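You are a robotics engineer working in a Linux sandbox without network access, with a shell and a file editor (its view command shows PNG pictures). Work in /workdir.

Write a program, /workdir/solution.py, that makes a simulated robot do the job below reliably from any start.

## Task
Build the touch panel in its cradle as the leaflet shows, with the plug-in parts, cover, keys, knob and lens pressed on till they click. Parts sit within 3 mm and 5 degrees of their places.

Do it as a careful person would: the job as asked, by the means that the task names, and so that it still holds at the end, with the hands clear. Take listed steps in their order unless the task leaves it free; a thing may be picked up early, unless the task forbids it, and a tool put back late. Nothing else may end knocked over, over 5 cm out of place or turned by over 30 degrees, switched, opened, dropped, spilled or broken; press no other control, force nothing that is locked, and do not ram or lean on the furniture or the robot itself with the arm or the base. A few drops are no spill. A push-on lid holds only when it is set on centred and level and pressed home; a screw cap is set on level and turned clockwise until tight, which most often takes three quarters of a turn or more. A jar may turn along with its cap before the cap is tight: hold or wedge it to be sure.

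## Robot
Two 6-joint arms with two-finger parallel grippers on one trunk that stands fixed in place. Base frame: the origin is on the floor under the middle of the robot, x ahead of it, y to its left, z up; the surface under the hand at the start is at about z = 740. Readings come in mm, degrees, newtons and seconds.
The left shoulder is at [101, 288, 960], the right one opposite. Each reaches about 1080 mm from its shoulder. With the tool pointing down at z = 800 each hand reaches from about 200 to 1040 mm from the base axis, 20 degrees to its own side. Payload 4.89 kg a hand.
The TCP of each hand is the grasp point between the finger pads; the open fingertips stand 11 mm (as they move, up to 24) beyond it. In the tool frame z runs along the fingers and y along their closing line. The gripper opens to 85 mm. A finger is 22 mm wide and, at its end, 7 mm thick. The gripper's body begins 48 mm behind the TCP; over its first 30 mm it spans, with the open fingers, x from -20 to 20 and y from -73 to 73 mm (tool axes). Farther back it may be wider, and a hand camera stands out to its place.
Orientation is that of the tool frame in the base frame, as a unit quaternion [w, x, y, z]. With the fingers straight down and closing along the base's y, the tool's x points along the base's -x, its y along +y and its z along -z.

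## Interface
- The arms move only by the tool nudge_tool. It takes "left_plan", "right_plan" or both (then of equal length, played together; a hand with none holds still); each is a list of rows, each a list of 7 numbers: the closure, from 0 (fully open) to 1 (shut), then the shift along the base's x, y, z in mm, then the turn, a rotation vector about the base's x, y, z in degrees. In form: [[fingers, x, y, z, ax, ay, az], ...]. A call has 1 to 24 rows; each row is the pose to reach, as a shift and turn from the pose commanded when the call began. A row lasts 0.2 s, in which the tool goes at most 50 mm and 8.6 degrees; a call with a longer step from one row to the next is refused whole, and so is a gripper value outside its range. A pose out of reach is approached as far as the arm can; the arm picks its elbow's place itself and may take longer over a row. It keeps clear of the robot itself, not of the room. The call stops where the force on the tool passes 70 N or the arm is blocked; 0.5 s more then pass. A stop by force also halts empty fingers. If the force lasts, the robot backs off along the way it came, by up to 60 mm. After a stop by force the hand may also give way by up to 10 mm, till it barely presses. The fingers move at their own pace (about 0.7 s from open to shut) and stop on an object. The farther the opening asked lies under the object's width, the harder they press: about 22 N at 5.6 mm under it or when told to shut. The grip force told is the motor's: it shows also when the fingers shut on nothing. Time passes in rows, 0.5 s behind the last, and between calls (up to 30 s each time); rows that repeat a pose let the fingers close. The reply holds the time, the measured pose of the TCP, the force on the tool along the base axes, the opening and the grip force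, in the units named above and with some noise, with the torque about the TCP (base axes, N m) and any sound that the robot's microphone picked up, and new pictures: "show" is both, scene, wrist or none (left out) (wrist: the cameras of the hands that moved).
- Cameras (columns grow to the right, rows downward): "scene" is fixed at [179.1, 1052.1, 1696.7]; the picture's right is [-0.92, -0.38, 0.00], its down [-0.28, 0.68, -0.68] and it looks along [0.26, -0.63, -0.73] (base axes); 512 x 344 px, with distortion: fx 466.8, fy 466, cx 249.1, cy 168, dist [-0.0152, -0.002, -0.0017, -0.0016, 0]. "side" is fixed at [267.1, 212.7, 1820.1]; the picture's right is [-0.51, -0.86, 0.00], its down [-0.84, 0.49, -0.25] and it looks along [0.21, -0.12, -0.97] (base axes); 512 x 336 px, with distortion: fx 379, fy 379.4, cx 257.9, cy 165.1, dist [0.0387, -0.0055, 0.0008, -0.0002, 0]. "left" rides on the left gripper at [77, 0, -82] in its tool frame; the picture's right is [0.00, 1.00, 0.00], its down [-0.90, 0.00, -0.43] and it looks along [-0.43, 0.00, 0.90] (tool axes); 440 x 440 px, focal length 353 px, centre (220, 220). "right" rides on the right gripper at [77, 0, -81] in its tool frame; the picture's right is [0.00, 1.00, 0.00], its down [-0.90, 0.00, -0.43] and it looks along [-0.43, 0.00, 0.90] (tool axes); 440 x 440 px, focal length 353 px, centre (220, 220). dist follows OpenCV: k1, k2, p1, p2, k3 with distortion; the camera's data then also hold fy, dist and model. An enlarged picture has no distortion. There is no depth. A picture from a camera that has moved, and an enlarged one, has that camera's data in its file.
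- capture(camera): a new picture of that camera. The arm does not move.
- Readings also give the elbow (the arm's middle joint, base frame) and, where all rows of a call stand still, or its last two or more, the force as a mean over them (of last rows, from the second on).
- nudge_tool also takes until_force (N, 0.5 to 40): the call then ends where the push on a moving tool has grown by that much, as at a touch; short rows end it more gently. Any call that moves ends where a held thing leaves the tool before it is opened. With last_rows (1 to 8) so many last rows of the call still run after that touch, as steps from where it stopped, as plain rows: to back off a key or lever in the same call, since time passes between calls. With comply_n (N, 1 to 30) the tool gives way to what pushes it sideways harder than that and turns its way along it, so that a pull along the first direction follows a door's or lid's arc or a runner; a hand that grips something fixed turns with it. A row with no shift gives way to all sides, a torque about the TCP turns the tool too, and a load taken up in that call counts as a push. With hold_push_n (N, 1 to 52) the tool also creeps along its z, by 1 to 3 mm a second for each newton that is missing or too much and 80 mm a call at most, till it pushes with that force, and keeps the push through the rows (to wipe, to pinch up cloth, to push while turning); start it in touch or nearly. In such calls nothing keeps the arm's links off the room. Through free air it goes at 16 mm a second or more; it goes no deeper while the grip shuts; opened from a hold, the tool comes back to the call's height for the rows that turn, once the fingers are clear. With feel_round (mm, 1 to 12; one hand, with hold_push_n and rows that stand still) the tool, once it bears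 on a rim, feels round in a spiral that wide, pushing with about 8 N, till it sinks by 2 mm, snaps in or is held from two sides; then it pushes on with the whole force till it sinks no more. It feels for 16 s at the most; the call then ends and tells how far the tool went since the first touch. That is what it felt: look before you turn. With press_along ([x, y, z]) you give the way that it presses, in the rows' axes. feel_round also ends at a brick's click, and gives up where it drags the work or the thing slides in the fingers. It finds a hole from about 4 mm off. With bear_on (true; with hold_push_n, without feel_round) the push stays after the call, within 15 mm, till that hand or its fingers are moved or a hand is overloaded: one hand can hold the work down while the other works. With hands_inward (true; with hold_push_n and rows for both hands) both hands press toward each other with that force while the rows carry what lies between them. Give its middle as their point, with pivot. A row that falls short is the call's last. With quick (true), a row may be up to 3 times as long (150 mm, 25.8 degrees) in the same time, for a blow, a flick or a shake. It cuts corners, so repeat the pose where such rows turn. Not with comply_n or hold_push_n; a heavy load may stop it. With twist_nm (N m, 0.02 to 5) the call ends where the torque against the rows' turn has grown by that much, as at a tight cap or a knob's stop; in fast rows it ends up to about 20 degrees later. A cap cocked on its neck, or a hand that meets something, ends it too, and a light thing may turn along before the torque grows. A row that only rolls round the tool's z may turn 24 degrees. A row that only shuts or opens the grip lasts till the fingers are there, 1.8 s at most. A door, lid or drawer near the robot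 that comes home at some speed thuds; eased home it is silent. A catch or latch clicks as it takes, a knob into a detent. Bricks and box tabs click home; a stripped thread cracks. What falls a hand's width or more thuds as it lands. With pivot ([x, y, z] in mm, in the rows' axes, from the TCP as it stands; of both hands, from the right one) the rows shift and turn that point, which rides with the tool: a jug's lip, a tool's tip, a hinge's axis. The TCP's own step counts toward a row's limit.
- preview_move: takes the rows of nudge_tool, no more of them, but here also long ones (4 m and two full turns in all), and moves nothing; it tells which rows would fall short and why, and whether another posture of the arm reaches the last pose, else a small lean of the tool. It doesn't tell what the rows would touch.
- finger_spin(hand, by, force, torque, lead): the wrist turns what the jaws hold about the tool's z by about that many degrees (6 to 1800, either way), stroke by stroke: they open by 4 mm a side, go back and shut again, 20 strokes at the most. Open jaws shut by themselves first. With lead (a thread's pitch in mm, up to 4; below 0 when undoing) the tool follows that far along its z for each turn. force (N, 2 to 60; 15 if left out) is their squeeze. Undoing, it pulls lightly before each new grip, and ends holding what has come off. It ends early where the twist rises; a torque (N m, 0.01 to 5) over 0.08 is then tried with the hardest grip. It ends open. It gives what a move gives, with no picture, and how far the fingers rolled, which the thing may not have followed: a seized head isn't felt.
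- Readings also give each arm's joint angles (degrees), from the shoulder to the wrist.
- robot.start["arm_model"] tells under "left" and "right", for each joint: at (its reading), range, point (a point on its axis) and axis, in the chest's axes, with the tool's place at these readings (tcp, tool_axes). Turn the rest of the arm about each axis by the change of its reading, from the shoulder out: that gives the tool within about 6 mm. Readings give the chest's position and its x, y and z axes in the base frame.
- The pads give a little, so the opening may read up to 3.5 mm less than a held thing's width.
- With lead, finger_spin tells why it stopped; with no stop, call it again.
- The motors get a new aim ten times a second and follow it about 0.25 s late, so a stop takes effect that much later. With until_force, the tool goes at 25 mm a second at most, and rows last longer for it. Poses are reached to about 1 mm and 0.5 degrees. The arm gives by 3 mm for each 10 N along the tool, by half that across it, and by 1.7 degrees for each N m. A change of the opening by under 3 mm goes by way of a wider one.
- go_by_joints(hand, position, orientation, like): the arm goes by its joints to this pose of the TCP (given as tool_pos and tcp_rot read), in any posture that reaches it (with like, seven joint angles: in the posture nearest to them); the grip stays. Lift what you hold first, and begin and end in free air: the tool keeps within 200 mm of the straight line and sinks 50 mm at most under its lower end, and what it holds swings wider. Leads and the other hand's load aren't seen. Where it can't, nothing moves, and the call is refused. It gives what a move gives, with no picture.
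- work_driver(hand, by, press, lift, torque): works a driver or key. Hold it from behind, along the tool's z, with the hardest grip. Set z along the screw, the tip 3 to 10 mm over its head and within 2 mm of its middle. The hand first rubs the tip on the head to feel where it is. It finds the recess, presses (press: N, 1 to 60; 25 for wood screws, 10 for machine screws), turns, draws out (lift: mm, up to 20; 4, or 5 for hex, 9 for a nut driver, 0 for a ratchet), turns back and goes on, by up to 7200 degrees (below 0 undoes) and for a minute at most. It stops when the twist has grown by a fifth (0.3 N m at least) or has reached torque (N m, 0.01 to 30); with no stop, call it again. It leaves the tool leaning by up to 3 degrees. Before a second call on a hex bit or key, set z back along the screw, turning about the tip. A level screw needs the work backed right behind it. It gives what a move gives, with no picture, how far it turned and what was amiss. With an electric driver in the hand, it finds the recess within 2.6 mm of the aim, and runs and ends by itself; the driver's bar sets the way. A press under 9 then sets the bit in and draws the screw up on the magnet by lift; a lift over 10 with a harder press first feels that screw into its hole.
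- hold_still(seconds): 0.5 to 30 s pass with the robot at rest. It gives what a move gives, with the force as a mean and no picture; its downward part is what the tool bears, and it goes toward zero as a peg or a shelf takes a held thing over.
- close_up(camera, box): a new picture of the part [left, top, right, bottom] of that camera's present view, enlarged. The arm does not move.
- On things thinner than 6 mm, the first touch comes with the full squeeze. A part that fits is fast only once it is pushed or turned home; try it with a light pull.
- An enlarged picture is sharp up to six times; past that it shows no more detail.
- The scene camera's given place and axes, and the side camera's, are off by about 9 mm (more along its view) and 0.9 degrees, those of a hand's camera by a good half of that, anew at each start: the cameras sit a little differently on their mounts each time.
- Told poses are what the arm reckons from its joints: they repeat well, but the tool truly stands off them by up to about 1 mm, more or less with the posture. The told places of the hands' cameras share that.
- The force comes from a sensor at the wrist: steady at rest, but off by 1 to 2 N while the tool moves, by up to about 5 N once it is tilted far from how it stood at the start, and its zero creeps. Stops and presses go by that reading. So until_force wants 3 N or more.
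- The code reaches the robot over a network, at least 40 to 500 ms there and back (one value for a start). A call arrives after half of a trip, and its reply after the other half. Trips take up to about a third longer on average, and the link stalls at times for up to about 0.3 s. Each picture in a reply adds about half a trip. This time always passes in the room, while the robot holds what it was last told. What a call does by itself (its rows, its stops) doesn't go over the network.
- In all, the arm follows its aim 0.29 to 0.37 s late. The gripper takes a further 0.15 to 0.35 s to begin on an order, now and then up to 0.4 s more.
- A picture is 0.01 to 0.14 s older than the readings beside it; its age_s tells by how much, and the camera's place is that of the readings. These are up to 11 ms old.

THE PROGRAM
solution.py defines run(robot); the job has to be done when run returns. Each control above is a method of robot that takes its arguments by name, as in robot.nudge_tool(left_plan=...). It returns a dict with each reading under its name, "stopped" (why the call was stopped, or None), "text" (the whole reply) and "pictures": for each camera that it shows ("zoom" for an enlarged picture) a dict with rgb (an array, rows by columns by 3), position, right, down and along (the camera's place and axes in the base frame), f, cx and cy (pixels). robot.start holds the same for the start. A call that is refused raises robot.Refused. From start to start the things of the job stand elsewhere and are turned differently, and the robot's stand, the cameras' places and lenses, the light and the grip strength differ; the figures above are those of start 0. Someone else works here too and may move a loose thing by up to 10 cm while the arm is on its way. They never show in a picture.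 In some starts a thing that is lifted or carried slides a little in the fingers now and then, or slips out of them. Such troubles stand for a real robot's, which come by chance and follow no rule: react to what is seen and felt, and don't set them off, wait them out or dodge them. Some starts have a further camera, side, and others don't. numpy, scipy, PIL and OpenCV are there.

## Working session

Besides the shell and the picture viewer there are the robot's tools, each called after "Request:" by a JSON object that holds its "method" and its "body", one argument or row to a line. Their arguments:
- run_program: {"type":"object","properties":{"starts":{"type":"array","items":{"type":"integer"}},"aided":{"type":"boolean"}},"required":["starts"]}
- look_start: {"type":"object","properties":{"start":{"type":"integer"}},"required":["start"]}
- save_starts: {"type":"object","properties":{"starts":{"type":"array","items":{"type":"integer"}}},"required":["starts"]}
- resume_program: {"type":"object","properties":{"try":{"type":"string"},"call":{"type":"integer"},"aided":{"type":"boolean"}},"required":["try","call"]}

Start 0 reads:
t: 0.0
left_tool_pos: [651.4, 463.7, 1084.4]
left_tcp_rot: [0.0, 0.0, 1.0, -0.001]
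left_force: [0.0, 0.0, 0.0]
left_torque: [0.0, 0.0, 0.0]
left_grip_width: 85.1
left_gripper_force: 0.0
left_joint angles: [-17.3, 12.1, 0.0, 85.2, 97.2, 89.9, -17.4]
left_elbow: [147.1, 440.0, 1376.3]
right_tool_pos: [545.8, -127.4, 1022.3]
right_tcp_rot: [0.0, 0.0, 1.0, 0.0]
right_force: [0.0, 0.0, 0.0]
right_torque: [0.0, 0.0, 0.0]
right_grip_width: 85.1
right_gripper_force: 0.1
right_joint angles: [17.4, 10.3, 0.0, 96.6, 106.9, 90.0, 17.4]
right_elbow: [130.0, -390.8, 1377.9]
chest position: [-0.1, 0.1, 959.9]
chest axes: [[1.0, 0.0, 0.0], [0.0, 1.0, 0.0], [0.0, 0.0, 1.0]]
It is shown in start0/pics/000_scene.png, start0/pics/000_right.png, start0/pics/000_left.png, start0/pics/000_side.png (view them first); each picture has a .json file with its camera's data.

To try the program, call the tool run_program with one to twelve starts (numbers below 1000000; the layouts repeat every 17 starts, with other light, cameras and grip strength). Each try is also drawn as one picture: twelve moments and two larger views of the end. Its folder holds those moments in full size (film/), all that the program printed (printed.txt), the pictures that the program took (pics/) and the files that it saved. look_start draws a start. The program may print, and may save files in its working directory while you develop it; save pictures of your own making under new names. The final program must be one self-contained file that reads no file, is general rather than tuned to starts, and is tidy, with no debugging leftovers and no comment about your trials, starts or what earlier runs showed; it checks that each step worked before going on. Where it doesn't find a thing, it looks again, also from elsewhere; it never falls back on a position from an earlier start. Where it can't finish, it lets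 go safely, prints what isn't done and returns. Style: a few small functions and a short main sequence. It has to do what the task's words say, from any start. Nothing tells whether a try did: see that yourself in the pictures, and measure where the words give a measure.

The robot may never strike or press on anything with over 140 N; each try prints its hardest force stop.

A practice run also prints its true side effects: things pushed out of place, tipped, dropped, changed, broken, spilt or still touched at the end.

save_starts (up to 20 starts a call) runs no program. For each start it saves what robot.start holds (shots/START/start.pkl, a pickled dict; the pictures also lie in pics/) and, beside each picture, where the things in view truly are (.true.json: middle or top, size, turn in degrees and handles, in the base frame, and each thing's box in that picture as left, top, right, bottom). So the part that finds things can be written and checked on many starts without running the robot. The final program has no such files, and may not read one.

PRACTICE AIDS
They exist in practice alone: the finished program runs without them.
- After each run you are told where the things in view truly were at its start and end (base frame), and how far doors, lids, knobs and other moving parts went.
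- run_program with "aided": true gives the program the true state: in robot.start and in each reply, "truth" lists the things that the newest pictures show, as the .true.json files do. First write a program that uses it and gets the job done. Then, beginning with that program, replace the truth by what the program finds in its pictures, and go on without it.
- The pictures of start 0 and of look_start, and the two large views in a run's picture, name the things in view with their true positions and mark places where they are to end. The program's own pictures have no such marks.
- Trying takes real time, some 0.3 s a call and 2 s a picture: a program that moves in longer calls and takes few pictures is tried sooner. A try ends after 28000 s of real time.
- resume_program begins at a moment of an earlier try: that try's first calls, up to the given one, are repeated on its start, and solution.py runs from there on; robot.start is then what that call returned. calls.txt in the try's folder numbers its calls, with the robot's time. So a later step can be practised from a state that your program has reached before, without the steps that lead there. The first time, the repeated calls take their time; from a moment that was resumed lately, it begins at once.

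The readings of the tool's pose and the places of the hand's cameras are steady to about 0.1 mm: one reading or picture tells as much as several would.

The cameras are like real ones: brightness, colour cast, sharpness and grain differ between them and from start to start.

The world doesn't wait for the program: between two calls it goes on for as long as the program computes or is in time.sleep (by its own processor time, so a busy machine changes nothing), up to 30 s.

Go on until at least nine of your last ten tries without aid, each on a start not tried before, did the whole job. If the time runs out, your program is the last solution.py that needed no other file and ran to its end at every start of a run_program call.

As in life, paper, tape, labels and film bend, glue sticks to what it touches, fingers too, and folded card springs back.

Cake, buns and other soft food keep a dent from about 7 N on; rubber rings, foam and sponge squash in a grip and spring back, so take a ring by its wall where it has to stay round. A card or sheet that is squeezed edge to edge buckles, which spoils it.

```bash
cd /workdir && ls -laR . | head -50 && cat start0/pics/*.json; nproc; python3 -c "import cv2,scipy,numpy;print(cv2.__version__,scipy.__version__,numpy.__version__)"
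```

```text
.:
total 16
drwxr-xr-x  4 agent agent 4096 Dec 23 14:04 .
drwxr-xr-x 22 root  root  4096 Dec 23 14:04 ..
drwxr-xr-x  2 agent agent 4096 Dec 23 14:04 pics
drwxr-xr-x  3 agent agent 4096 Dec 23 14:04 start0

./pics:
total 8
drwxr-xr-x 2 agent agent 4096 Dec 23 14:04 .
drwxr-xr-x 4 agent agent 4096 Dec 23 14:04 ..

./start0:
total 12
drwxr-xr-x 3 agent agent 4096 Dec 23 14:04 .
drwxr-xr-x 4 agent agent 4096 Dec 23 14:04 ..
drwxr-xr-x 2 agent agent 4096 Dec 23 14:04 pics

./start0/pics:
total 1096
drwxr-xr-x 2 agent agent   4096 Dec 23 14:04 .
drwxr-xr-x 3 agent agent   4096 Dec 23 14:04 ..
-rw-r--r-- 1 agent agent    195 Jan  1  1970 000_left.json
-rw-r--r-- 1 agent agent 274841 Jan  1  1970 000_left.png
-rw-r--r-- 1 agent agent    194 Jan  1  1970 000_right.json
-rw-r--r-- 1 agent agent 257542 Jan  1  1970 000_right.png
-rw-r--r-- 1 agent agent    277 Jan  1  1970 000_scene.json
-rw-r--r-- 1 agent agent 272472 Jan  1  1970 000_scene.png
-rw-r--r-- 1 agent agent    275 Jan  1  1970 000_side.json
-rw-r--r-- 1 agent agent 285866 Jan  1  1970 000_side.png
{"position": [575.6, 463.8, 1165.8], "right": [0.0015, 1.0, -0.0001], "down": [0.9025, -0.0013, 0.4308], "along": [0.4308, -0.0007, -0.9025], "f": 352.7, "cx": 220.0, "cy": 220.0, "age_s": 0.038}{"position": [469.4, -127.0, 1103.5], "right": [0.0007, 1.0, 0.0012], "down": [0.9023, -0.0011, 0.4309], "along": [0.4309, 0.0009, -0.9023], "f": 352.7, "cx": 220.0, "cy": 220.0, "age_s": 0.048}{"position": [179.1, 1052.1, 1696.7], "right": [-0.923, -0.3848, 0.0], "down": [-0.2816, 0.6756, -0.6814], "along": [0.2622, -0.6289, -0.7319], "f": 466.8, "cx": 249.1, "cy": 168.0, "fy": 466.0, "dist": [-0.0152, -0.002, -0.0017, -0.0016, 0], "model": "radial", "age_s": 0.048}{"position": [267.1, 212.7, 1820.1], "right": [-0.5071,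 -0.8619, 0.0], "down": [-0.8354, 0.4915, -0.246], "along": [0.2121, -0.1248, -0.9693], "f": 379.0, "cx": 257.9, "cy": 165.1, "fy": 379.4, "dist": [0.0387, -0.0055, 0.0008, -0.0002, 0], "model": "radial", "age_s": 0.048}2
4.12.0 1.16.1 2.3.5
```

View /workdir/start0/pics/000_scene.png

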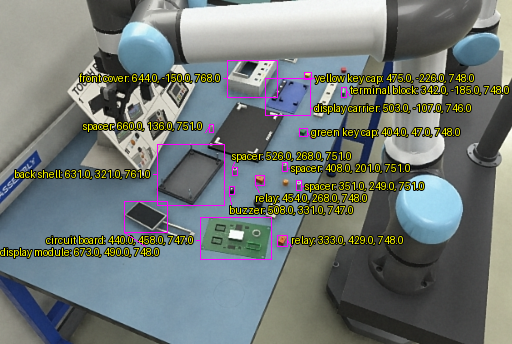

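View /workdir/start0/pics/000_right.png

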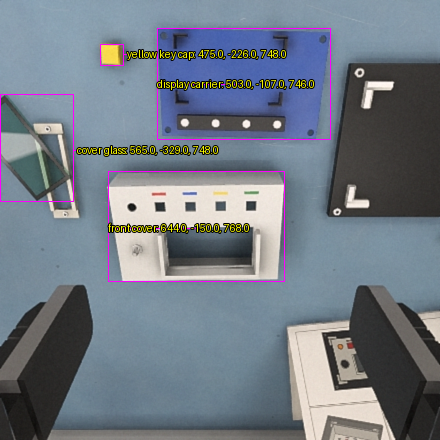

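View /workdir/start0/pics/000_left.png

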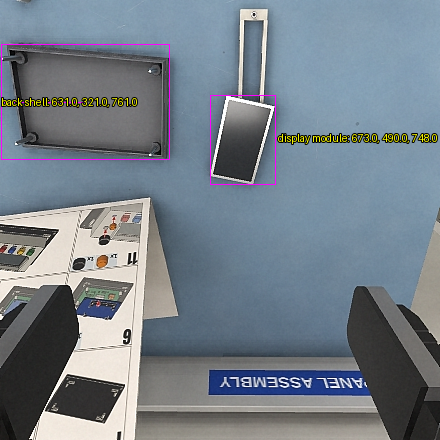

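View /workdir/start0/pics/000_side.png

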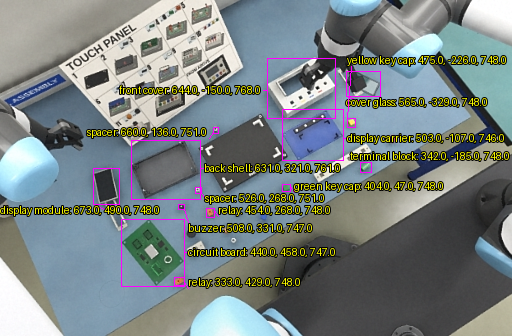

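Request:
{"method": "save_starts", "body": {
  "starts": [0,1,2,3,4,5,6,7,8,9,10,11,12,13,14,15,16]
}}

```text
shots/0: start.pkl, pics/000_scene.true.json, pics/000_right.true.json, pics/000_left.true.json, pics/000_side.true.json
shots/1: start.pkl, pics/000_scene.true.json, pics/000_right.true.json, pics/000_left.true.json, pics/000_side.true.json
shots/2: start.pkl, pics/000_scene.true.json, pics/000_right.true.json, pics/000_left.true.json, pics/000_side.true.json
shots/3: start.pkl, pics/000_scene.true.json, pics/000_right.true.json, pics/000_left.true.json, pics/000_side.true.json
shots/4: start.pkl, pics/000_scene.true.json, pics/000_right.true.json, pics/000_left.true.json, pics/000_side.true.json
shots/5: start.pkl, pics/000_scene.true.json, pics/000_right.true.json, pics/000_left.true.json, pics/000_side.true.json
shots/6: start.pkl, pics/000_scene.true.json, pics/000_right.true.json, pics/000_left.true.json, pics/000_side.true.json
shots/7: start.pkl, pics/000_scene.true.json, pics/000_right.true.json, pics/000_left.true.json, pics/000_side.true.json
shots/8: start.pkl, pics/000_scene.true.json, pics/000_right.true.json, pics/000_left.true.json, pics/000_side.true.json
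shots/9: start.pkl, pics/000_scene.true.json, pics/000_right.true.json, pics/000_left.true.json, pics/000_side.true.json
shots/10: start.pkl, pics/000_scene.true.json, pics/000_right.true.json, pics/000_left.true.json, pics/000_side.true.json
shots/11: start.pkl, pics/000_scene.true.json, pics/000_right.true.json, pics/000_left.true.json, pics/000_side.true.json
shots/12: start.pkl, pics/000_scene.true.json, pics/000_right.true.json, pics/000_left.true.json, pics/000_side.true.json
shots/13: start.pkl, pics/000_scene.true.json, pics/000_right.true.json, pics/000_left.true.json, pics/000_side.true.json
shots/14: start.pkl, pics/000_scene.true.json, pics/000_right.true.json, pics/000_left.true.json, pics/000_side.true.json
shots/15: start.pkl, pics/000_scene.true.json, pics/000_right.true.json, pics/000_left.true.json, pics/000_side.true.json
shots/16: start.pkl, pics/000_scene.true.json, pics/000_right.true.json, pics/000_left.true.json, pics/000_side.true.json
```

```bash
cd /workdir && ls shots/0/pics; cat shots/0/pics/000_side.true.json; echo; python3 -c "
import pickle
d=pickle.load(open('shots/0/start.pkl','rb'))
for k,v in d.items():
    if k!='pictures': print(k,v)
for k,v in d['pictures'].items():
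    print(k,{a:(b if a!='rgb' else b.shape) for a,b in v.items()})
"
```

```text
000_left.json
000_left.png
000_left.true.json
000_right.json
000_right.png
000_right.true.json
000_scene.json
000_scene.png
000_scene.true.json
000_side.json
000_side.png
000_side.true.json
{"time_s": 0.0, "things": [{"name": "back shell", "centre": [631.0, 321.0, 761.0], "size": [170.0, 110.0, 43.0], "yaw": -94.0, "tilt": 0, "foot_top_z": [740.0, 783.0], "box": [131, 140, 200, 199]}, {"name": "circuit board", "centre": [440.0, 458.0, 747.0], "size": [156.0, 96.0, 14.0], "yaw": -168.0, "tilt": 0, "foot_top_z": [740.0, 754.0], "box": [121, 219, 184, 286]}, {"name": "spacer", "centre": [660.0, 136.0, 751.0], "size": [12.0, 12.0, 22.0], "yaw": -57.0, "tilt": 0, "foot_top_z": [740.0, 762.0], "box": [213, 127, 218, 133]}, {"name": "spacer", "centre": [408.0, 201.0, 751.0], "size": [12.0, 12.0, 22.0], "yaw": 101.0, "tilt": 0, "foot_top_z": [740.0, 762.0]}, {"name": "spacer", "centre": [526.0, 268.0, 751.0], "size": [12.0, 12.0, 22.0], "yaw": 121.0, "tilt": 0, "foot_top_z": [740.0, 762.0], "box": [195, 187, 201, 193]}, {"name": "spacer", "centre": [351.0, 249.0, 751.0], "size": [12.0, 12.0, 22.0], "yaw": 116.0, "tilt": 0, "foot_top_z": [740.0, 762.0]}, {"name": "display carrier", "centre": [503.0, -107.0, 746.0], "size": [156.0, 96.0, 12.0], "yaw": 89.0, "tilt": 0, "foot_top_z": [740.0, 752.0], "box": [282, 109, 343, 160]}, {"name": "display module", "centre": [673.0, 490.0, 748.0], "size": [96.0, 54.0, 7.0], "yaw": -12.0, "tilt": 5, "foot_top_z": [740.0, 756.0], "box": [93, 168, 119, 204]}, {"name": "cover glass", "centre": [565.0, -329.0, 748.0], "size": [96.0, 54.0, 3.0], "yaw": 32.0, "tilt": 7, "foot_top_z": [740.0, 755.0], "box": [346, 71, 380, 96]}, {"name": "relay", "centre": [333.0, 429.0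, 748.0], "size": [20.0, 13.0, 16.0], "yaw": 86.0, "tilt": 0, "foot_top_z": [740.0, 756.0], "box": [174, 277, 184, 285]}, {"name": "relay", "centre": [454.0, 268.0, 748.0], "size": [20.0, 13.0, 16.0], "yaw": 173.0, "tilt": 0, "foot_top_z": [740.0, 756.0], "box": [206, 208, 214, 217]}, {"name": "terminal block", "centre": [342.0, -185.0, 748.0], "size": [28.0, 12.0, 17.0], "yaw": 98.0, "tilt": 0, "foot_top_z": [740.0, 757.0], "box": [360, 162, 371, 172]}, {"name": "buzzer", "centre": [508.0, 331.0, 747.0], "size": [14.0, 14.0, 15.0], "yaw": -95.0, "tilt": 0, "foot_top_z": [740.0, 755.0], "box": [178, 204, 184, 209]}, {"name": "front cover", "centre": [644.0, -150.0, 768.0], "size": [170.0, 110.0, 56.0], "yaw": -89.0, "tilt": 0, "foot_top_z": [740.0, 796.0], "box": [267, 58, 335, 118]}, {"name": "green key cap", "centre": [404.0, 47.0, 748.0], "size": [16.0, 16.0, 16.0], "yaw": -8.0, "tilt": 0, "foot_top_z": [740.0, 756.0], "box": [282, 184, 290, 191]}, {"name": "yellow key cap", "centre": [475.0, -226.0, 748.0], "size": [16.0, 16.0, 16.0], "yaw": -93.0, "tilt": 0, "foot_top_z": [740.0, 756.0], "box": [347, 118, 355, 127]}]}
stopped None
text t: 0.0
left_tool_pos: [651.4, 463.7, 1084.4]
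left_tcp_rot: [0.0, 0.0, 1.0, -0.001]
left_force: [0.0, 0.0, 0.0]
left_torque: [0.0, 0.0, 0.0]
left_grip_width: 85.1
left_gripper_force: 0.0
left_joint angles: [-17.3, 12.1, 0.0, 85.2, 97.2, 89.9, -17.4]
left_elbow: [147.1, 440.0, 1376.3]
right_tool_pos: [545.8, -127.4, 1022.3]
right_tcp_rot: [0.0, 0.0, 1.0, 0.0]
right_force: [0.0, 0.0, 0.0]
right_torque: [0.0, 0.0, 0.0]
right_grip_width: 85.1
right_gripper_force: 0.1
right_joint angles: [17.4, 10.3, 0.0, 96.6, 106.9, 90.0, 17.4]
right_elbow: [130.0, -390.8, 1377.9]
chest position: [-0.1, 0.1, 959.9]
chest axes: [[1.0, 0.0, 0.0], [0.0, 1.0, 0.0], [0.0, 0.0, 1.0]]
t 0.0
left_tool_pos [651.4, 463.7, 1084.4]
left_tcp_rot [0.0, 0.0, 1.0, -0.001]
left_force [0.0, 0.0, 0.0]
left_torque [0.0, 0.0, 0.0]
left_grip_width 85.1
left_gripper_force 0.0
left_joint angles [-17.3, 12.1, 0.0, 85.2, 97.2, 89.9, -17.4]
left_elbow [147.1, 440.0, 1376.3]
right_tool_pos [545.8, -127.4, 1022.3]
right_tcp_rot [0.0, 0.0, 1.0, 0.0]
right_force [0.0, 0.0, 0.0]
right_torque [0.0, 0.0, 0.0]
right_grip_width 85.1
right_gripper_force 0.1
right_joint angles [17.4, 10.3, 0.0, 96.6, 106.9, 90.0, 17.4]
right_elbow [130.0, -390.8, 1377.9]
chest position [-0.1, 0.1, 959.9]
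chest axes [[1.0, 0.0, 0.0], [0.0, 1.0, 0.0], [0.0, 0.0, 1.0]]
arm_model {'left': {'at': [-17.32, 12.06, 0.0, 85.15, 97.2, 89.94, -17.37], 'range': [[-170.0, 170.0], [-95.0, 112.0], [0.0, 0.0], [2.0, 164.0], [-66.0, 273.0], [-170.0, 170.0], [-175.0, 175.0]], 'point': [[60.0, 420.0, 0.0], [101.1, 288.3, 0.0], [101.1, 288.3, 0.0], [146.9, 439.8, 415.6], [518.1, 555.5, 366.4], [556.0, 434.3, 366.4], [651.4, 464.0, 266.3]], 'axis': [[0.0, 0.0, -1.0], [-0.2977, 0.9547, 0.0], [0.0, 0.0, 0.0], [-0.2977, 0.9547, 0.0], [0.2977, -0.9547, 0.0], [0.9547, 0.2977, -0.0003], [0.0, 0.0011, 1.0]], 'slides': [False, False, False, False, False, False, False], 'tcp': [651.4, 463.8, 124.3], 'tool_axes': [[-1.0, 0.0008, 0.0], [0.0008, 1.0, -0.0011], [0.0, -0.0011, -1.0]]}, 'right': {'at': [17.39, 10.3, 0.0, 96.58, 106.89, 90.01, 17.39], 'range': [[-170.0, 170.0], [-95.0, 112.0], [0.0, 0.0], [2.0, 164.0], [-66.0, 273.0], [-170.0, 170.0], [-175.0, 175.0]], 'point': [[60.0, -420.0, 0.0], [18.7, -288.3, 0.0], [18.7, -288.3, 0.0], [130.4, -390.6, 418.2], [488.4, -278.5, 304.3], [450.4, -157.3, 304.3], [545.8, -127.4, 204.3]], 'axis': [[0.0, 0.0, 1.0], [-0.2989, 0.9543, 0.0], [0.0, 0.0, 0.0], [-0.2989, 0.9543, 0.0], [0.2989, -0.9543, 0.0], [-0.9543, -0.299, -0.0001], [0.0001, -0.0002, -1.0]], 'slides': [False, False, False, False, False, False, False], 'tcp': [545.9, -127.4, 62.3], 'tool_axes': [[-1.0, 0.0, -0.0001], [0.0, 1.0, -0.0002], [0.0001, -0.0002, -1.0]]}}
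scene {'position': array([ 179.1, 1052.1, 1696.7]), 'right': array([-0.923 , -0.3848,  0.    ]), 'down': array([-0.2816,  0.6756, -0.6814]), 'along': array([ 0.2622, -0.6289, -0.7319]), 'f': 466.8, 'cx': 249.1, 'cy': 168.0, 'fy': 466.0, 'dist': array([-0.0152, -0.002 , -0.0017, -0.0016,  0.    ]), 'model': 'radial', 'age_s': 0.048, 'rgb': (344, 512, 3)}
right {'position': array([ 469.4, -127. , 1103.5]), 'right': array([7.0e-04, 1.0e+00, 1.2e-03]), 'down': array([ 0.9023, -0.0011,  0.4309]), 'along': array([ 4.309e-01,  9.000e-04, -9.023e-01]), 'f': 352.7, 'cx': 220.0, 'cy': 220.0, 'age_s': 0.048, 'rgb': (440, 440, 3)}
left {'position': array([ 575.6,  463.8, 1165.8]), 'right': array([ 1.5e-03,  1.0e+00, -1.0e-04]), 'down': array([ 0.9025, -0.0013,  0.4308]), 'along': array([ 4.308e-01, -7.000e-04, -9.025e-01]), 'f': 352.7, 'cx': 220.0, 'cy': 220.0, 'age_s': 0.038, 'rgb': (440, 440, 3)}
side {'position': array([ 267.1,  212.7, 1820.1]), 'right': array([-0.5071, -0.8619,  0.    ]), 'down': array([-0.8354,  0.4915, -0.246 ]), 'along': array([ 0.2121, -0.1248, -0.9693]), 'f': 379.0, 'cx': 257.9, 'cy': 165.1, 'fy': 379.4, 'dist': array([ 0.0387, -0.0055,  0.0008, -0.0002,  0.    ]), 'model': 'radial', 'age_s': 0.048, 'rgb': (336, 512, 3)}
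```

```bash
cd /workdir && mkdir -p dev view && cat > dev/truth.py <<'E'
import json,glob,pickle
def truth(s):
    out=[]
    for f in glob.glob(f'/workdir/shots/{s}/pics/*.true.json'):
        for t in json.load(open(f))['things']:
            if not any(o['name']==t['name'] and o.get('centre')==t.get('centre') for o in out): out.append(t)
    return out
if __name__=='__main__':
    for s in range(17):
        d=pickle.load(open(f'/workdir/shots/{s}/start.pkl','rb'))
        print('==',s,d['left_tool_pos'],d['right_tool_pos'],d['chest position'],list(d['pictures']),d['pictures']['scene']['position'])
        for t in sorted(truth(s),key=lambda t:t['name']):
            print('  ',t['name'],t.get('centre'),t.get('size'),t.get('yaw'),t.get('tilt'),t.get('foot_top_z'),{k:v for k,v in t.items() if k not in('name','centre','size','yaw','tilt','foot_top_z','box')} or '')
E
python3 dev/truth.py | head -130; python3 dev/truth.py | grep ==
python3 -c "
import pickle,numpy as np,cv2
for cam in ['scene','side']:
  for k in range(2):
    ims=[]
    for s in range(k*9,min(17,k*9+9)):
        d=pickle.load(open(f'shots/{s}/start.pkl','rb'))
        ims.append(cv2.resize(d['pictures'][cam]['rgb'],(512,344)))
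    while len(ims)<9: ims.append(ims[0]*0)
    cv2.imwrite(f'view/{cam}{k}.png',np.vstack([np.hstack(ims[i*3:i*3+3]) for i in range(3)])[...,::-1])
"
```

```text
== 0 [651.4, 463.7, 1084.4] [545.8, -127.4, 1022.3] [-0.1, 0.1, 959.9] ['scene', 'right', 'left', 'side'] [ 179.1 1052.1 1696.7]
   back shell [631.0, 321.0, 761.0] [170.0, 110.0, 43.0] -94.0 0 [740.0, 783.0] 
   buzzer [508.0, 331.0, 747.0] [14.0, 14.0, 15.0] -95.0 0 [740.0, 755.0] 
   circuit board [440.0, 458.0, 747.0] [156.0, 96.0, 14.0] -168.0 0 [740.0, 754.0] 
   cover glass [565.0, -329.0, 748.0] [96.0, 54.0, 3.0] 32.0 7 [740.0, 755.0] 
   display carrier [503.0, -107.0, 746.0] [156.0, 96.0, 12.0] 89.0 0 [740.0, 752.0] 
   display module [673.0, 490.0, 748.0] [96.0, 54.0, 7.0] -12.0 5 [740.0, 756.0] 
   front cover [644.0, -150.0, 768.0] [170.0, 110.0, 56.0] -89.0 0 [740.0, 796.0] 
   green key cap [404.0, 47.0, 748.0] [16.0, 16.0, 16.0] -8.0 0 [740.0, 756.0] 
   relay [333.0, 429.0, 748.0] [20.0, 13.0, 16.0] 86.0 0 [740.0, 756.0] 
   relay [454.0, 268.0, 748.0] [20.0, 13.0, 16.0] 173.0 0 [740.0, 756.0] 
   spacer [660.0, 136.0, 751.0] [12.0, 12.0, 22.0] -57.0 0 [740.0, 762.0] 
   spacer [408.0, 201.0, 751.0] [12.0, 12.0, 22.0] 101.0 0 [740.0, 762.0] 
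   spacer [526.0, 268.0, 751.0] [12.0, 12.0, 22.0] 121.0 0 [740.0, 762.0] 
   spacer [351.0, 249.0, 751.0] [12.0, 12.0, 22.0] 116.0 0 [740.0, 762.0] 
   terminal block [342.0, -185.0, 748.0] [28.0, 12.0, 17.0] 98.0 0 [740.0, 757.0] 
   yellow key cap [475.0, -226.0, 748.0] [16.0, 16.0, 16.0] -93.0 0 [740.0, 756.0] 
== 1 [645.7, 83.4, 997.0] [558.6, -428.6, 1035.9] [-0.0, 0.3, 960.1] ['scene', 'right', 'left', 'side'] [ 243.5  -80.7 1832.7]
   back shell [703.0, 249.0, 761.0] [170.0, 110.0, 43.0] -113.0 0 [740.0, 783.0] 
   buzzer [480.0, -320.0, 747.0] [14.0, 14.0, 15.0] 96.0 0 [740.0, 755.0] 
   circuit board [515.0, 222.0, 747.0] [156.0, 96.0, 14.0] -83.0 0 [740.0, 754.0] 
   cover glass [726.0, -398.0, 746.0] [96.0, 54.0, 3.0] -5.0 5 [740.0, 751.0] 
   display carrier [431.0, -438.0, 746.0] [156.0, 96.0, 12.0] 87.0 0 [740.0, 752.0] 
   display module [641.0, 405.0, 751.0] [96.0, 54.0, 7.0] -5.0 0 [748.0, 755.0] 
   front cover [689.0, -222.0, 768.0] [170.0, 110.0, 56.0] -79.0 0 [740.0, 796.0] 
   green key cap [415.0, 37.0, 748.0] [16.0, 16.0, 16.0] -179.0 0 [740.0, 756.0] 
   relay [604.0, 125.0, 748.0] [20.0, 13.0, 16.0] -6.0 0 [740.0, 756.0] 
   relay [409.0, 184.0, 748.0] [20.0, 13.0, 16.0] 122.0 0 [740.0, 756.0] 
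   spacer [590.0, -242.0, 751.0] [12.0, 12.0, 22.0] -37.0 0 [740.0, 762.0] 
   spacer [455.0, 12.0, 751.0] [12.0, 12.0, 22.0] -98.0 0 [740.0, 762.0] 
   spacer [722.0, 95.0, 751.0] [12.0, 12.0, 22.0] -63.0 0 [740.0, 762.0] 
   spacer [469.0, 71.0, 751.0] [12.0, 12.0, 22.0] -177.0 0 [740.0, 762.0] 
   terminal block [541.0, -254.0, 748.0] [28.0, 12.0, 17.0] 174.0 0 [740.0, 757.0] 
   yellow key cap [500.0, -171.0, 748.0] [16.0, 16.0, 16.0] 85.0 0 [740.0, 756.0] 
== 2 [545.3, 131.5, 1035.2] [504.5, -312.7, 1061.8] [-0.1, 0.1, 960.1] ['scene', 'right', 'left', 'side'] [  63.4  638.3 1378.9]
   back shell [759.0, 278.0, 761.0] [170.0, 110.0, 43.0] 92.0 0 [740.0, 783.0] 
   buzzer [543.0, -14.0, 747.0] [14.0, 14.0, 15.0] -134.0 0 [740.0, 755.0] 
   circuit board [585.0, 271.0, 747.0] [156.0, 96.0, 14.0] 79.0 0 [740.0, 754.0] 
   cover glass [689.0, -348.0, 749.0] [96.0, 54.0, 3.0] -1.0 0 [748.0, 751.0] 
   display carrier [582.0, -224.0, 746.0] [156.0, 96.0, 12.0] -95.0 0 [740.0, 752.0] 
   display module [727.0, 447.0, 751.0] [96.0, 54.0, 7.0] -6.0 0 [748.0, 755.0] 
   front cover [731.0, -209.0, 768.0] [170.0, 110.0, 56.0] -97.0 0 [740.0, 796.0] 
   green key cap [477.0, 8.0, 748.0] [16.0, 16.0, 16.0] 130.0 0 [740.0, 756.0] 
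   relay [734.0, -80.0, 748.0] [20.0, 13.0, 16.0] 173.0 0 [740.0, 756.0] 
   relay [620.0, -91.0, 748.0] [20.0, 13.0, 16.0] 14.0 0 [740.0, 756.0] 
   spacer [581.0, 406.0, 751.0] [12.0, 12.0, 22.0] 9.0 0 [740.0, 762.0] 
   spacer [674.0, 190.0, 751.0] [12.0, 12.0, 22.0] 166.0 0 [740.0, 762.0] 
   spacer [787.0, 22.0, 751.0] [12.0, 12.0, 22.0] 98.0 0 [740.0, 762.0] 
   spacer [572.0, 126.0, 751.0] [12.0, 12.0, 22.0] -64.0 0 [740.0, 762.0] 
   terminal block [774.0, -60.0, 748.0] [28.0, 12.0, 17.0] 124.0 0 [740.0, 757.0] 
   yellow key cap [441.0, -245.0, 748.0] [16.0, 16.0, 16.0] 119.0 0 [740.0, 756.0] 
== 3 [544.1, 134.1, 1019.0] [579.9, -290.8, 1038.6] [0.0, 0.0, 960.2] ['scene', 'right', 'left', 'side'] [ -40.1 -724.3 1455. ]
   back shell [603.0, 231.0, 761.0] [170.0, 110.0, 43.0] -102.0 0 [740.0, 783.0] 
   buzzer [377.0, -126.0, 747.0] [14.0, 14.0, 15.0] -135.0 0 [740.0, 755.0] 
   circuit board [444.0, 253.0, 747.0] [156.0, 96.0, 14.0] -87.0 0 [740.0, 754.0] 
   cover glass [478.0, -437.0, 746.0] [96.0, 54.0, 3.0] -12.0 9 [740.0, 751.0] 
   display carrier [435.0, -236.0, 746.0] [156.0, 96.0, 12.0] -95.0 0 [740.0, 752.0] 
   display module [549.0, 433.0, 748.0] [96.0, 54.0, 7.0] 0.0 10 [740.0, 756.0] 
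   front cover [578.0, -247.0, 768.0] [170.0, 110.0, 56.0] 81.0 0 [740.0, 796.0] 
   green key cap [687.0, -451.0, 748.0] [16.0, 16.0, 16.0] 127.0 0 [740.0, 756.0] 
   relay [450.0, 447.0, 748.0] [20.0, 13.0, 16.0] 51.0 0 [740.0, 756.0] 
   relay [361.0, -44.0, 748.0] [20.0, 13.0, 16.0] -118.0 0 [740.0, 756.0] 
   spacer [637.0, 22.0, 751.0] [12.0, 12.0, 22.0] -20.0 0 [740.0, 762.0] 
   spacer [397.0, 24.0, 751.0] [12.0, 12.0, 22.0] -1.0 0 [740.0, 762.0] 
   spacer [372.0, 76.0, 751.0] [12.0, 12.0, 22.0] 146.0 0 [740.0, 762.0] 
   spacer [278.0, -239.0, 751.0] [12.0, 12.0, 22.0] 146.0 0 [740.0, 762.0] 
   terminal block [297.0, 66.0, 748.0] [28.0, 12.0, 17.0] -120.0 0 [740.0, 757.0] 
   yellow key cap [330.0, -395.0, 748.0] [16.0, 16.0, 16.0] -91.0 0 [740.0, 756.0] 
== 4 [643.1, 254.8, 1070.4] [657.2, -176.8, 998.4] [0.0, 0.0, 959.9] ['scene', 'right', 'left', 'side'] [  68.5  724.8 1485.3]
   back shell [573.0, 318.0, 761.0] [170.0, 110.0, 43.0] -90.0 0 [740.0, 783.0] 
   buzzer [573.0, 93.0, 747.0] [14.0, 14.0, 15.0] 160.0 0 [740.0, 755.0] 
   circuit board [401.0, 355.0, 747.0] [156.0, 96.0, 14.0] -109.0 0 [740.0, 754.0] 
   cover glass [546.0, -308.0, 748.0] [96.0, 54.0, 3.0] 1.0 7 [740.0, 755.0] 
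   display carrier [380.0, -135.0, 746.0] [156.0, 96.0, 12.0] -90.0 0 [740.0, 752.0] 
   display module [613.0, 475.0, 743.0] [96.0, 54.0, 7.0] -21.0 0 [740.0, 747.0] 
   front cover [508.0, -157.0, 768.0] [170.0, 110.0, 56.0] -96.0 0 [740.0, 796.0] 
   green key cap [213.0, -32.0, 748.0] [16.0, 16.0, 16.0] 41.0 0 [740.0, 756.0] 
   relay [325.0, 215.0, 748.0] [20.0, 13.0, 16.0] -28.0 0 [740.0, 756.0] 
   relay [295.0, 137.0, 748.0] [20.0, 13.0, 16.0] 51.0 0 [740.0, 756.0] 
   spacer [568.0, 2.0, 751.0] [12.0, 12.0, 22.0] -78.0 0 [740.0, 762.0] 
   spacer [622.0, 42.0, 751.0] [12.0, 12.0, 22.0] -130.0 0 [740.0, 762.0] 
   spacer [468.0, 241.0, 751.0] [12.0, 12.0, 22.0] -75.0 0 [740.0, 762.0] 
   spacer [581.0, 43.0, 751.0] [12.0, 12.0, 22.0] -31.0 0 [740.0, 762.0] 
   terminal block [251.0, 120.0, 748.0] [28.0, 12.0, 17.0] -132.0 0 [740.0, 757.0] 
   yellow key cap [314.0, -26.0, 748.0] [16.0, 16.0, 16.0] -56.0 0 [740.0, 756.0] 
== 5 [644.9, 266.3, 1017.5] [602.3, -175.9, 1024.1] [-0.1, 0.1, 960.1] ['scene', 'right', 'left', 'side'] [   5.5  705.  1257.8]
   back shell [760.0, 283.0, 761.0] [170.0, 110.0, 43.0] -95.0 0 [740.0, 783.0] 
   buzzer [534.0, 218.0, 747.0] [14.0, 14.0, 15.0] 144.0 0 [740.0, 755.0] 
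   circuit board [630.0, 285.0, 747.0] [156.0, 96.0, 14.0] -90.0 0 [740.0, 754.0] 
   cover glass [745.0, -387.0, 747.0] [96.0, 54.0, 3.0] 24.0 7 [740.0, 753.0] 
   display carrier [616.0, -159.0, 746.0] [156.0, 96.0, 12.0] -91.0 0 [740.0, 752.0] 
   display module [747.0, 444.0, 751.0] [96.0, 54.0, 7.0] -6.0 0 [748.0, 755.0] 
   front cover [846.0, -250.0, 768.0] [170.0, 110.0, 56.0] -178.0 0 [740.0, 796.0] 
   green key cap [543.0, 169.0, 748.0] [16.0, 16.0, 16.0] -173.0 0 [740.0, 756.0] 
   relay [474.0, -102.0, 748.0] [20.0, 13.0, 16.0] 117.0 0 [740.0, 756.0] 
   relay [531.0, 44.0, 748.0] [20.0, 13.0, 16.0] 95.0 0 [740.0, 756.0] 
   spacer [538.0, 121.0, 751.0] [12.0, 12.0, 22.0] -84.0 0 [740.0, 762.0] 
   spacer [496.0, 212.0, 751.0] [12.0, 12.0, 22.0] 27.0 0 [740.0, 762.0] 
   spacer [507.0, 345.0, 751.0] [12.0, 12.0, 22.0] 147.0 0 [740.0, 762.0] 
   spacer [668.0, -311.0, 751.0] [12.0, 12.0, 22.0] 130.0 0 [740.0, 762.0] 
   terminal block [838.0, 154.0, 748.0] [28.0, 12.0, 17.0] -148.0 0 [740.0, 757.0] 
   yellow key cap [507.0, -305.0, 748.0] [16.0, 16.0, 16.0] -103.0 0 [740.0, 756.0] 
== 6 [541.4, 146.5, 1005.0] [516.1, -307.2, 1000.3] [-0.2, 0.1, 959.9] ['scene', 'right', 'left', 'side'] [ 153.2  -86.5 1808.1]
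   back shell [723.0, 272.0, 761.0] [170.0, 110.0, 43.0] -86.0 0 [740.0, 783.0] 
   buzzer [417.0, 26.0, 747.0] [14.0, 14.0, 15.0] 27.0 0 [740.0, 755.0] 
   circuit board [558.0, 285.0, 747.0] [156.0, 96.0, 14.0] -111.0 0 [740.0, 754.0] 
   cover glass [605.0, -379.0, 747.0] [96.0, 54.0, 3.0] 10.0 9 [740.0, 754.0] 
   display carrier [530.0, -185.0, 746.0] [156.0, 96.0, 12.0] -90.0 0 [740.0, 752.0] 
   display module [643.0, 452.0, 751.0] [96.0, 54.0, 7.0] 9.0 0 [748.0, 755.0] 
   front cover [670.0, -185.0, 768.0] [170.0, 110.0, 56.0] -90.0 0 [740.0, 796.0] 
   green key cap [513.0, -322.0, 748.0] [16.0, 16.0, 16.0] -85.0 0 [740.0, 756.0] 
   relay [455.0, 80.0, 748.0] [20.0, 13.0, 16.0] 56.0 0 [740.0, 756.0] 
   relay [464.0, 419.0, 748.0] [20.0, 13.0, 16.0] -138.0 0 [740.0, 756.0] 
   spacer [428.0, -35.0, 751.0] [12.0, 12.0, 22.0] 85.0 0 [740.0, 762.0] 
   spacer [506.0, 135.0, 751.0] [12.0, 12.0, 22.0] 76.0 0 [740.0, 762.0] 
   spacer [486.0, -75.0, 751.0] [12.0, 12.0, 22.0] -28.0 0 [740.0, 762.0] 
   spacer [731.0, -69.0, 751.0] [12.0, 12.0, 22.0] -131.0 0 [740.0, 762.0] 
   terminal block [442.0, 156.0, 748.0] [28.0, 12.0, 17.0] 170.0 0 [740.0, 757.0] 
   yellow key cap [392.0, -279.0, 748.0] [16.0, 16.0, 16.0] -166.0 0 [740.0, 756.0] 
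== 7 [614.5, 217.6, 1017.2] [687.2, -341.3, 985.4] [-0.2, 0.1, 959.9] ['scene', 'right', 'left', 'side'] [ 157.7  129.8 1794.3]
   back shell [615.0, 361.0, 761.0] [170.0, 110.0, 43.0] -93.0 0 [740.0, 783.0] 
   buzzer [681.0, 114.0, 747.0] [14.0, 14.0, 15.0] -33.0 0 [740.0, 755.0] 
   circuit board [474.0, 373.0, 747.0] [156.0, 96.0, 14.0] 84.0 0 [740.0, 754.0] 
   cover glass [612.0, -308.0, 749.0] [96.0, 54.0, 3.0] -1.0 0 [748.0, 751.0] 
   display carrier [476.0, -132.0, 746.0] [156.0, 96.0, 12.0] -87.0 0 [740.0, 752.0] 
   display module [591.0, 505.0, 751.0] [96.0, 54.0, 7.0] 1.0 0 [748.0, 755.0] 
   front cover [620.0, -135.0, 768.0] [170.0, 110.0, 56.0] -90.0 0 [740.0, 796.0] 
   green key cap [390.0, -6.0, 748.0] [16.0, 16.0, 16.0] -31.0 0 [740.0, 756.0] 
   relay [443.0, 530.0, 748.0] [20.0, 13.0, 16.0] 165.0 0 [740.0, 756.0] 
   relay [582.0, 236.0, 748.0] [20.0, 13.0, 16.0] -9.0 0 [740.0, 756.0] 
== 0 [651.4, 463.7, 1084.4] [545.8, -127.4, 1022.3] [-0.1, 0.1, 959.9] ['scene', 'right', 'left', 'side'] [ 179.1 1052.1 1696.7]
== 1 [645.7, 83.4, 997.0] [558.6, -428.6, 1035.9] [-0.0, 0.3, 960.1] ['scene', 'right', 'left', 'side'] [ 243.5  -80.7 1832.7]
== 2 [545.3, 131.5, 1035.2] [504.5, -312.7, 1061.8] [-0.1, 0.1, 960.1] ['scene', 'right', 'left', 'side'] [  63.4  638.3 1378.9]
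== 3 [544.1, 134.1, 1019.0] [579.9, -290.8, 1038.6] [0.0, 0.0, 960.2] ['scene', 'right', 'left', 'side'] [ -40.1 -724.3 1455. ]
== 4 [643.1, 254.8, 1070.4] [657.2, -176.8, 998.4] [0.0, 0.0, 959.9] ['scene', 'right', 'left', 'side'] [  68.5  724.8 1485.3]
== 5 [644.9, 266.3, 1017.5] [602.3, -175.9, 1024.1] [-0.1, 0.1, 960.1] ['scene', 'right', 'left', 'side'] [   5.5  705.  1257.8]
== 6 [541.4, 146.5, 1005.0] [516.1, -307.2, 1000.3] [-0.2, 0.1, 959.9] ['scene', 'right', 'left', 'side'] [ 153.2  -86.5 1808.1]
== 7 [614.5, 217.6, 1017.2] [687.2, -341.3, 985.4] [-0.2, 0.1, 959.9] ['scene', 'right', 'left', 'side'] [ 157.7  129.8 1794.3]
== 8 [673.6, 332.8, 1076.5] [544.8, -132.0, 1048.7] [0.0, -0.2, 960.1] ['scene', 'right', 'left', 'side'] [  35.9  706.3 1531. ]
== 9 [585.8, 223.4, 1020.5] [514.0, -224.0, 1064.3] [0.0, -0.1, 959.9] ['scene', 'right', 'left', 'side'] [  86.4 -612.3 1273.9]
== 10 [485.5, 544.8, 1031.5] [560.1, 16.7, 1087.5] [-0.1, 0.1, 960.0] ['scene', 'right', 'left', 'side'] [ 398.4  291.8 1873.9]
== 11 [658.0, 214.2, 1053.9] [501.0, -333.5, 1080.0] [-0.0, 0.2, 959.8] ['scene', 'right', 'left', 'side'] [ 193.4 -117.8 1840.6]
== 12 [526.3, 193.8, 1084.1] [649.6, -286.6, 996.1] [-0.1, -0.1, 960.1] ['scene', 'right', 'left', 'side'] [ 215.3  755.1 1504.7]
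== 13 [515.2, 220.8, 1072.4] [588.7, -244.0, 1060.5] [-0.1, -0.1, 960.0] ['scene', 'right', 'left', 'side'] [ 116.6  771.8 1413.6]
== 14 [637.4, 420.3, 1058.4] [552.3, -95.8, 995.3] [-0.0, -0.2, 959.9] ['scene', 'right', 'left', 'side'] [ 189.2  969.1 1148.6]
== 15 [582.0, 363.3, 982.8] [558.7, -47.9, 1011.3] [0.1, 0.0, 959.8] ['scene', 'right', 'left', 'side'] [ 115.7  149.6 1833.2]
== 16 [508.3, 236.5, 1082.3] [612.5, -211.7, 1065.3] [-0.2, -0.1, 960.1] ['scene', 'right', 'left', 'side'] [ 280.9 -100.2 1812.7]
```

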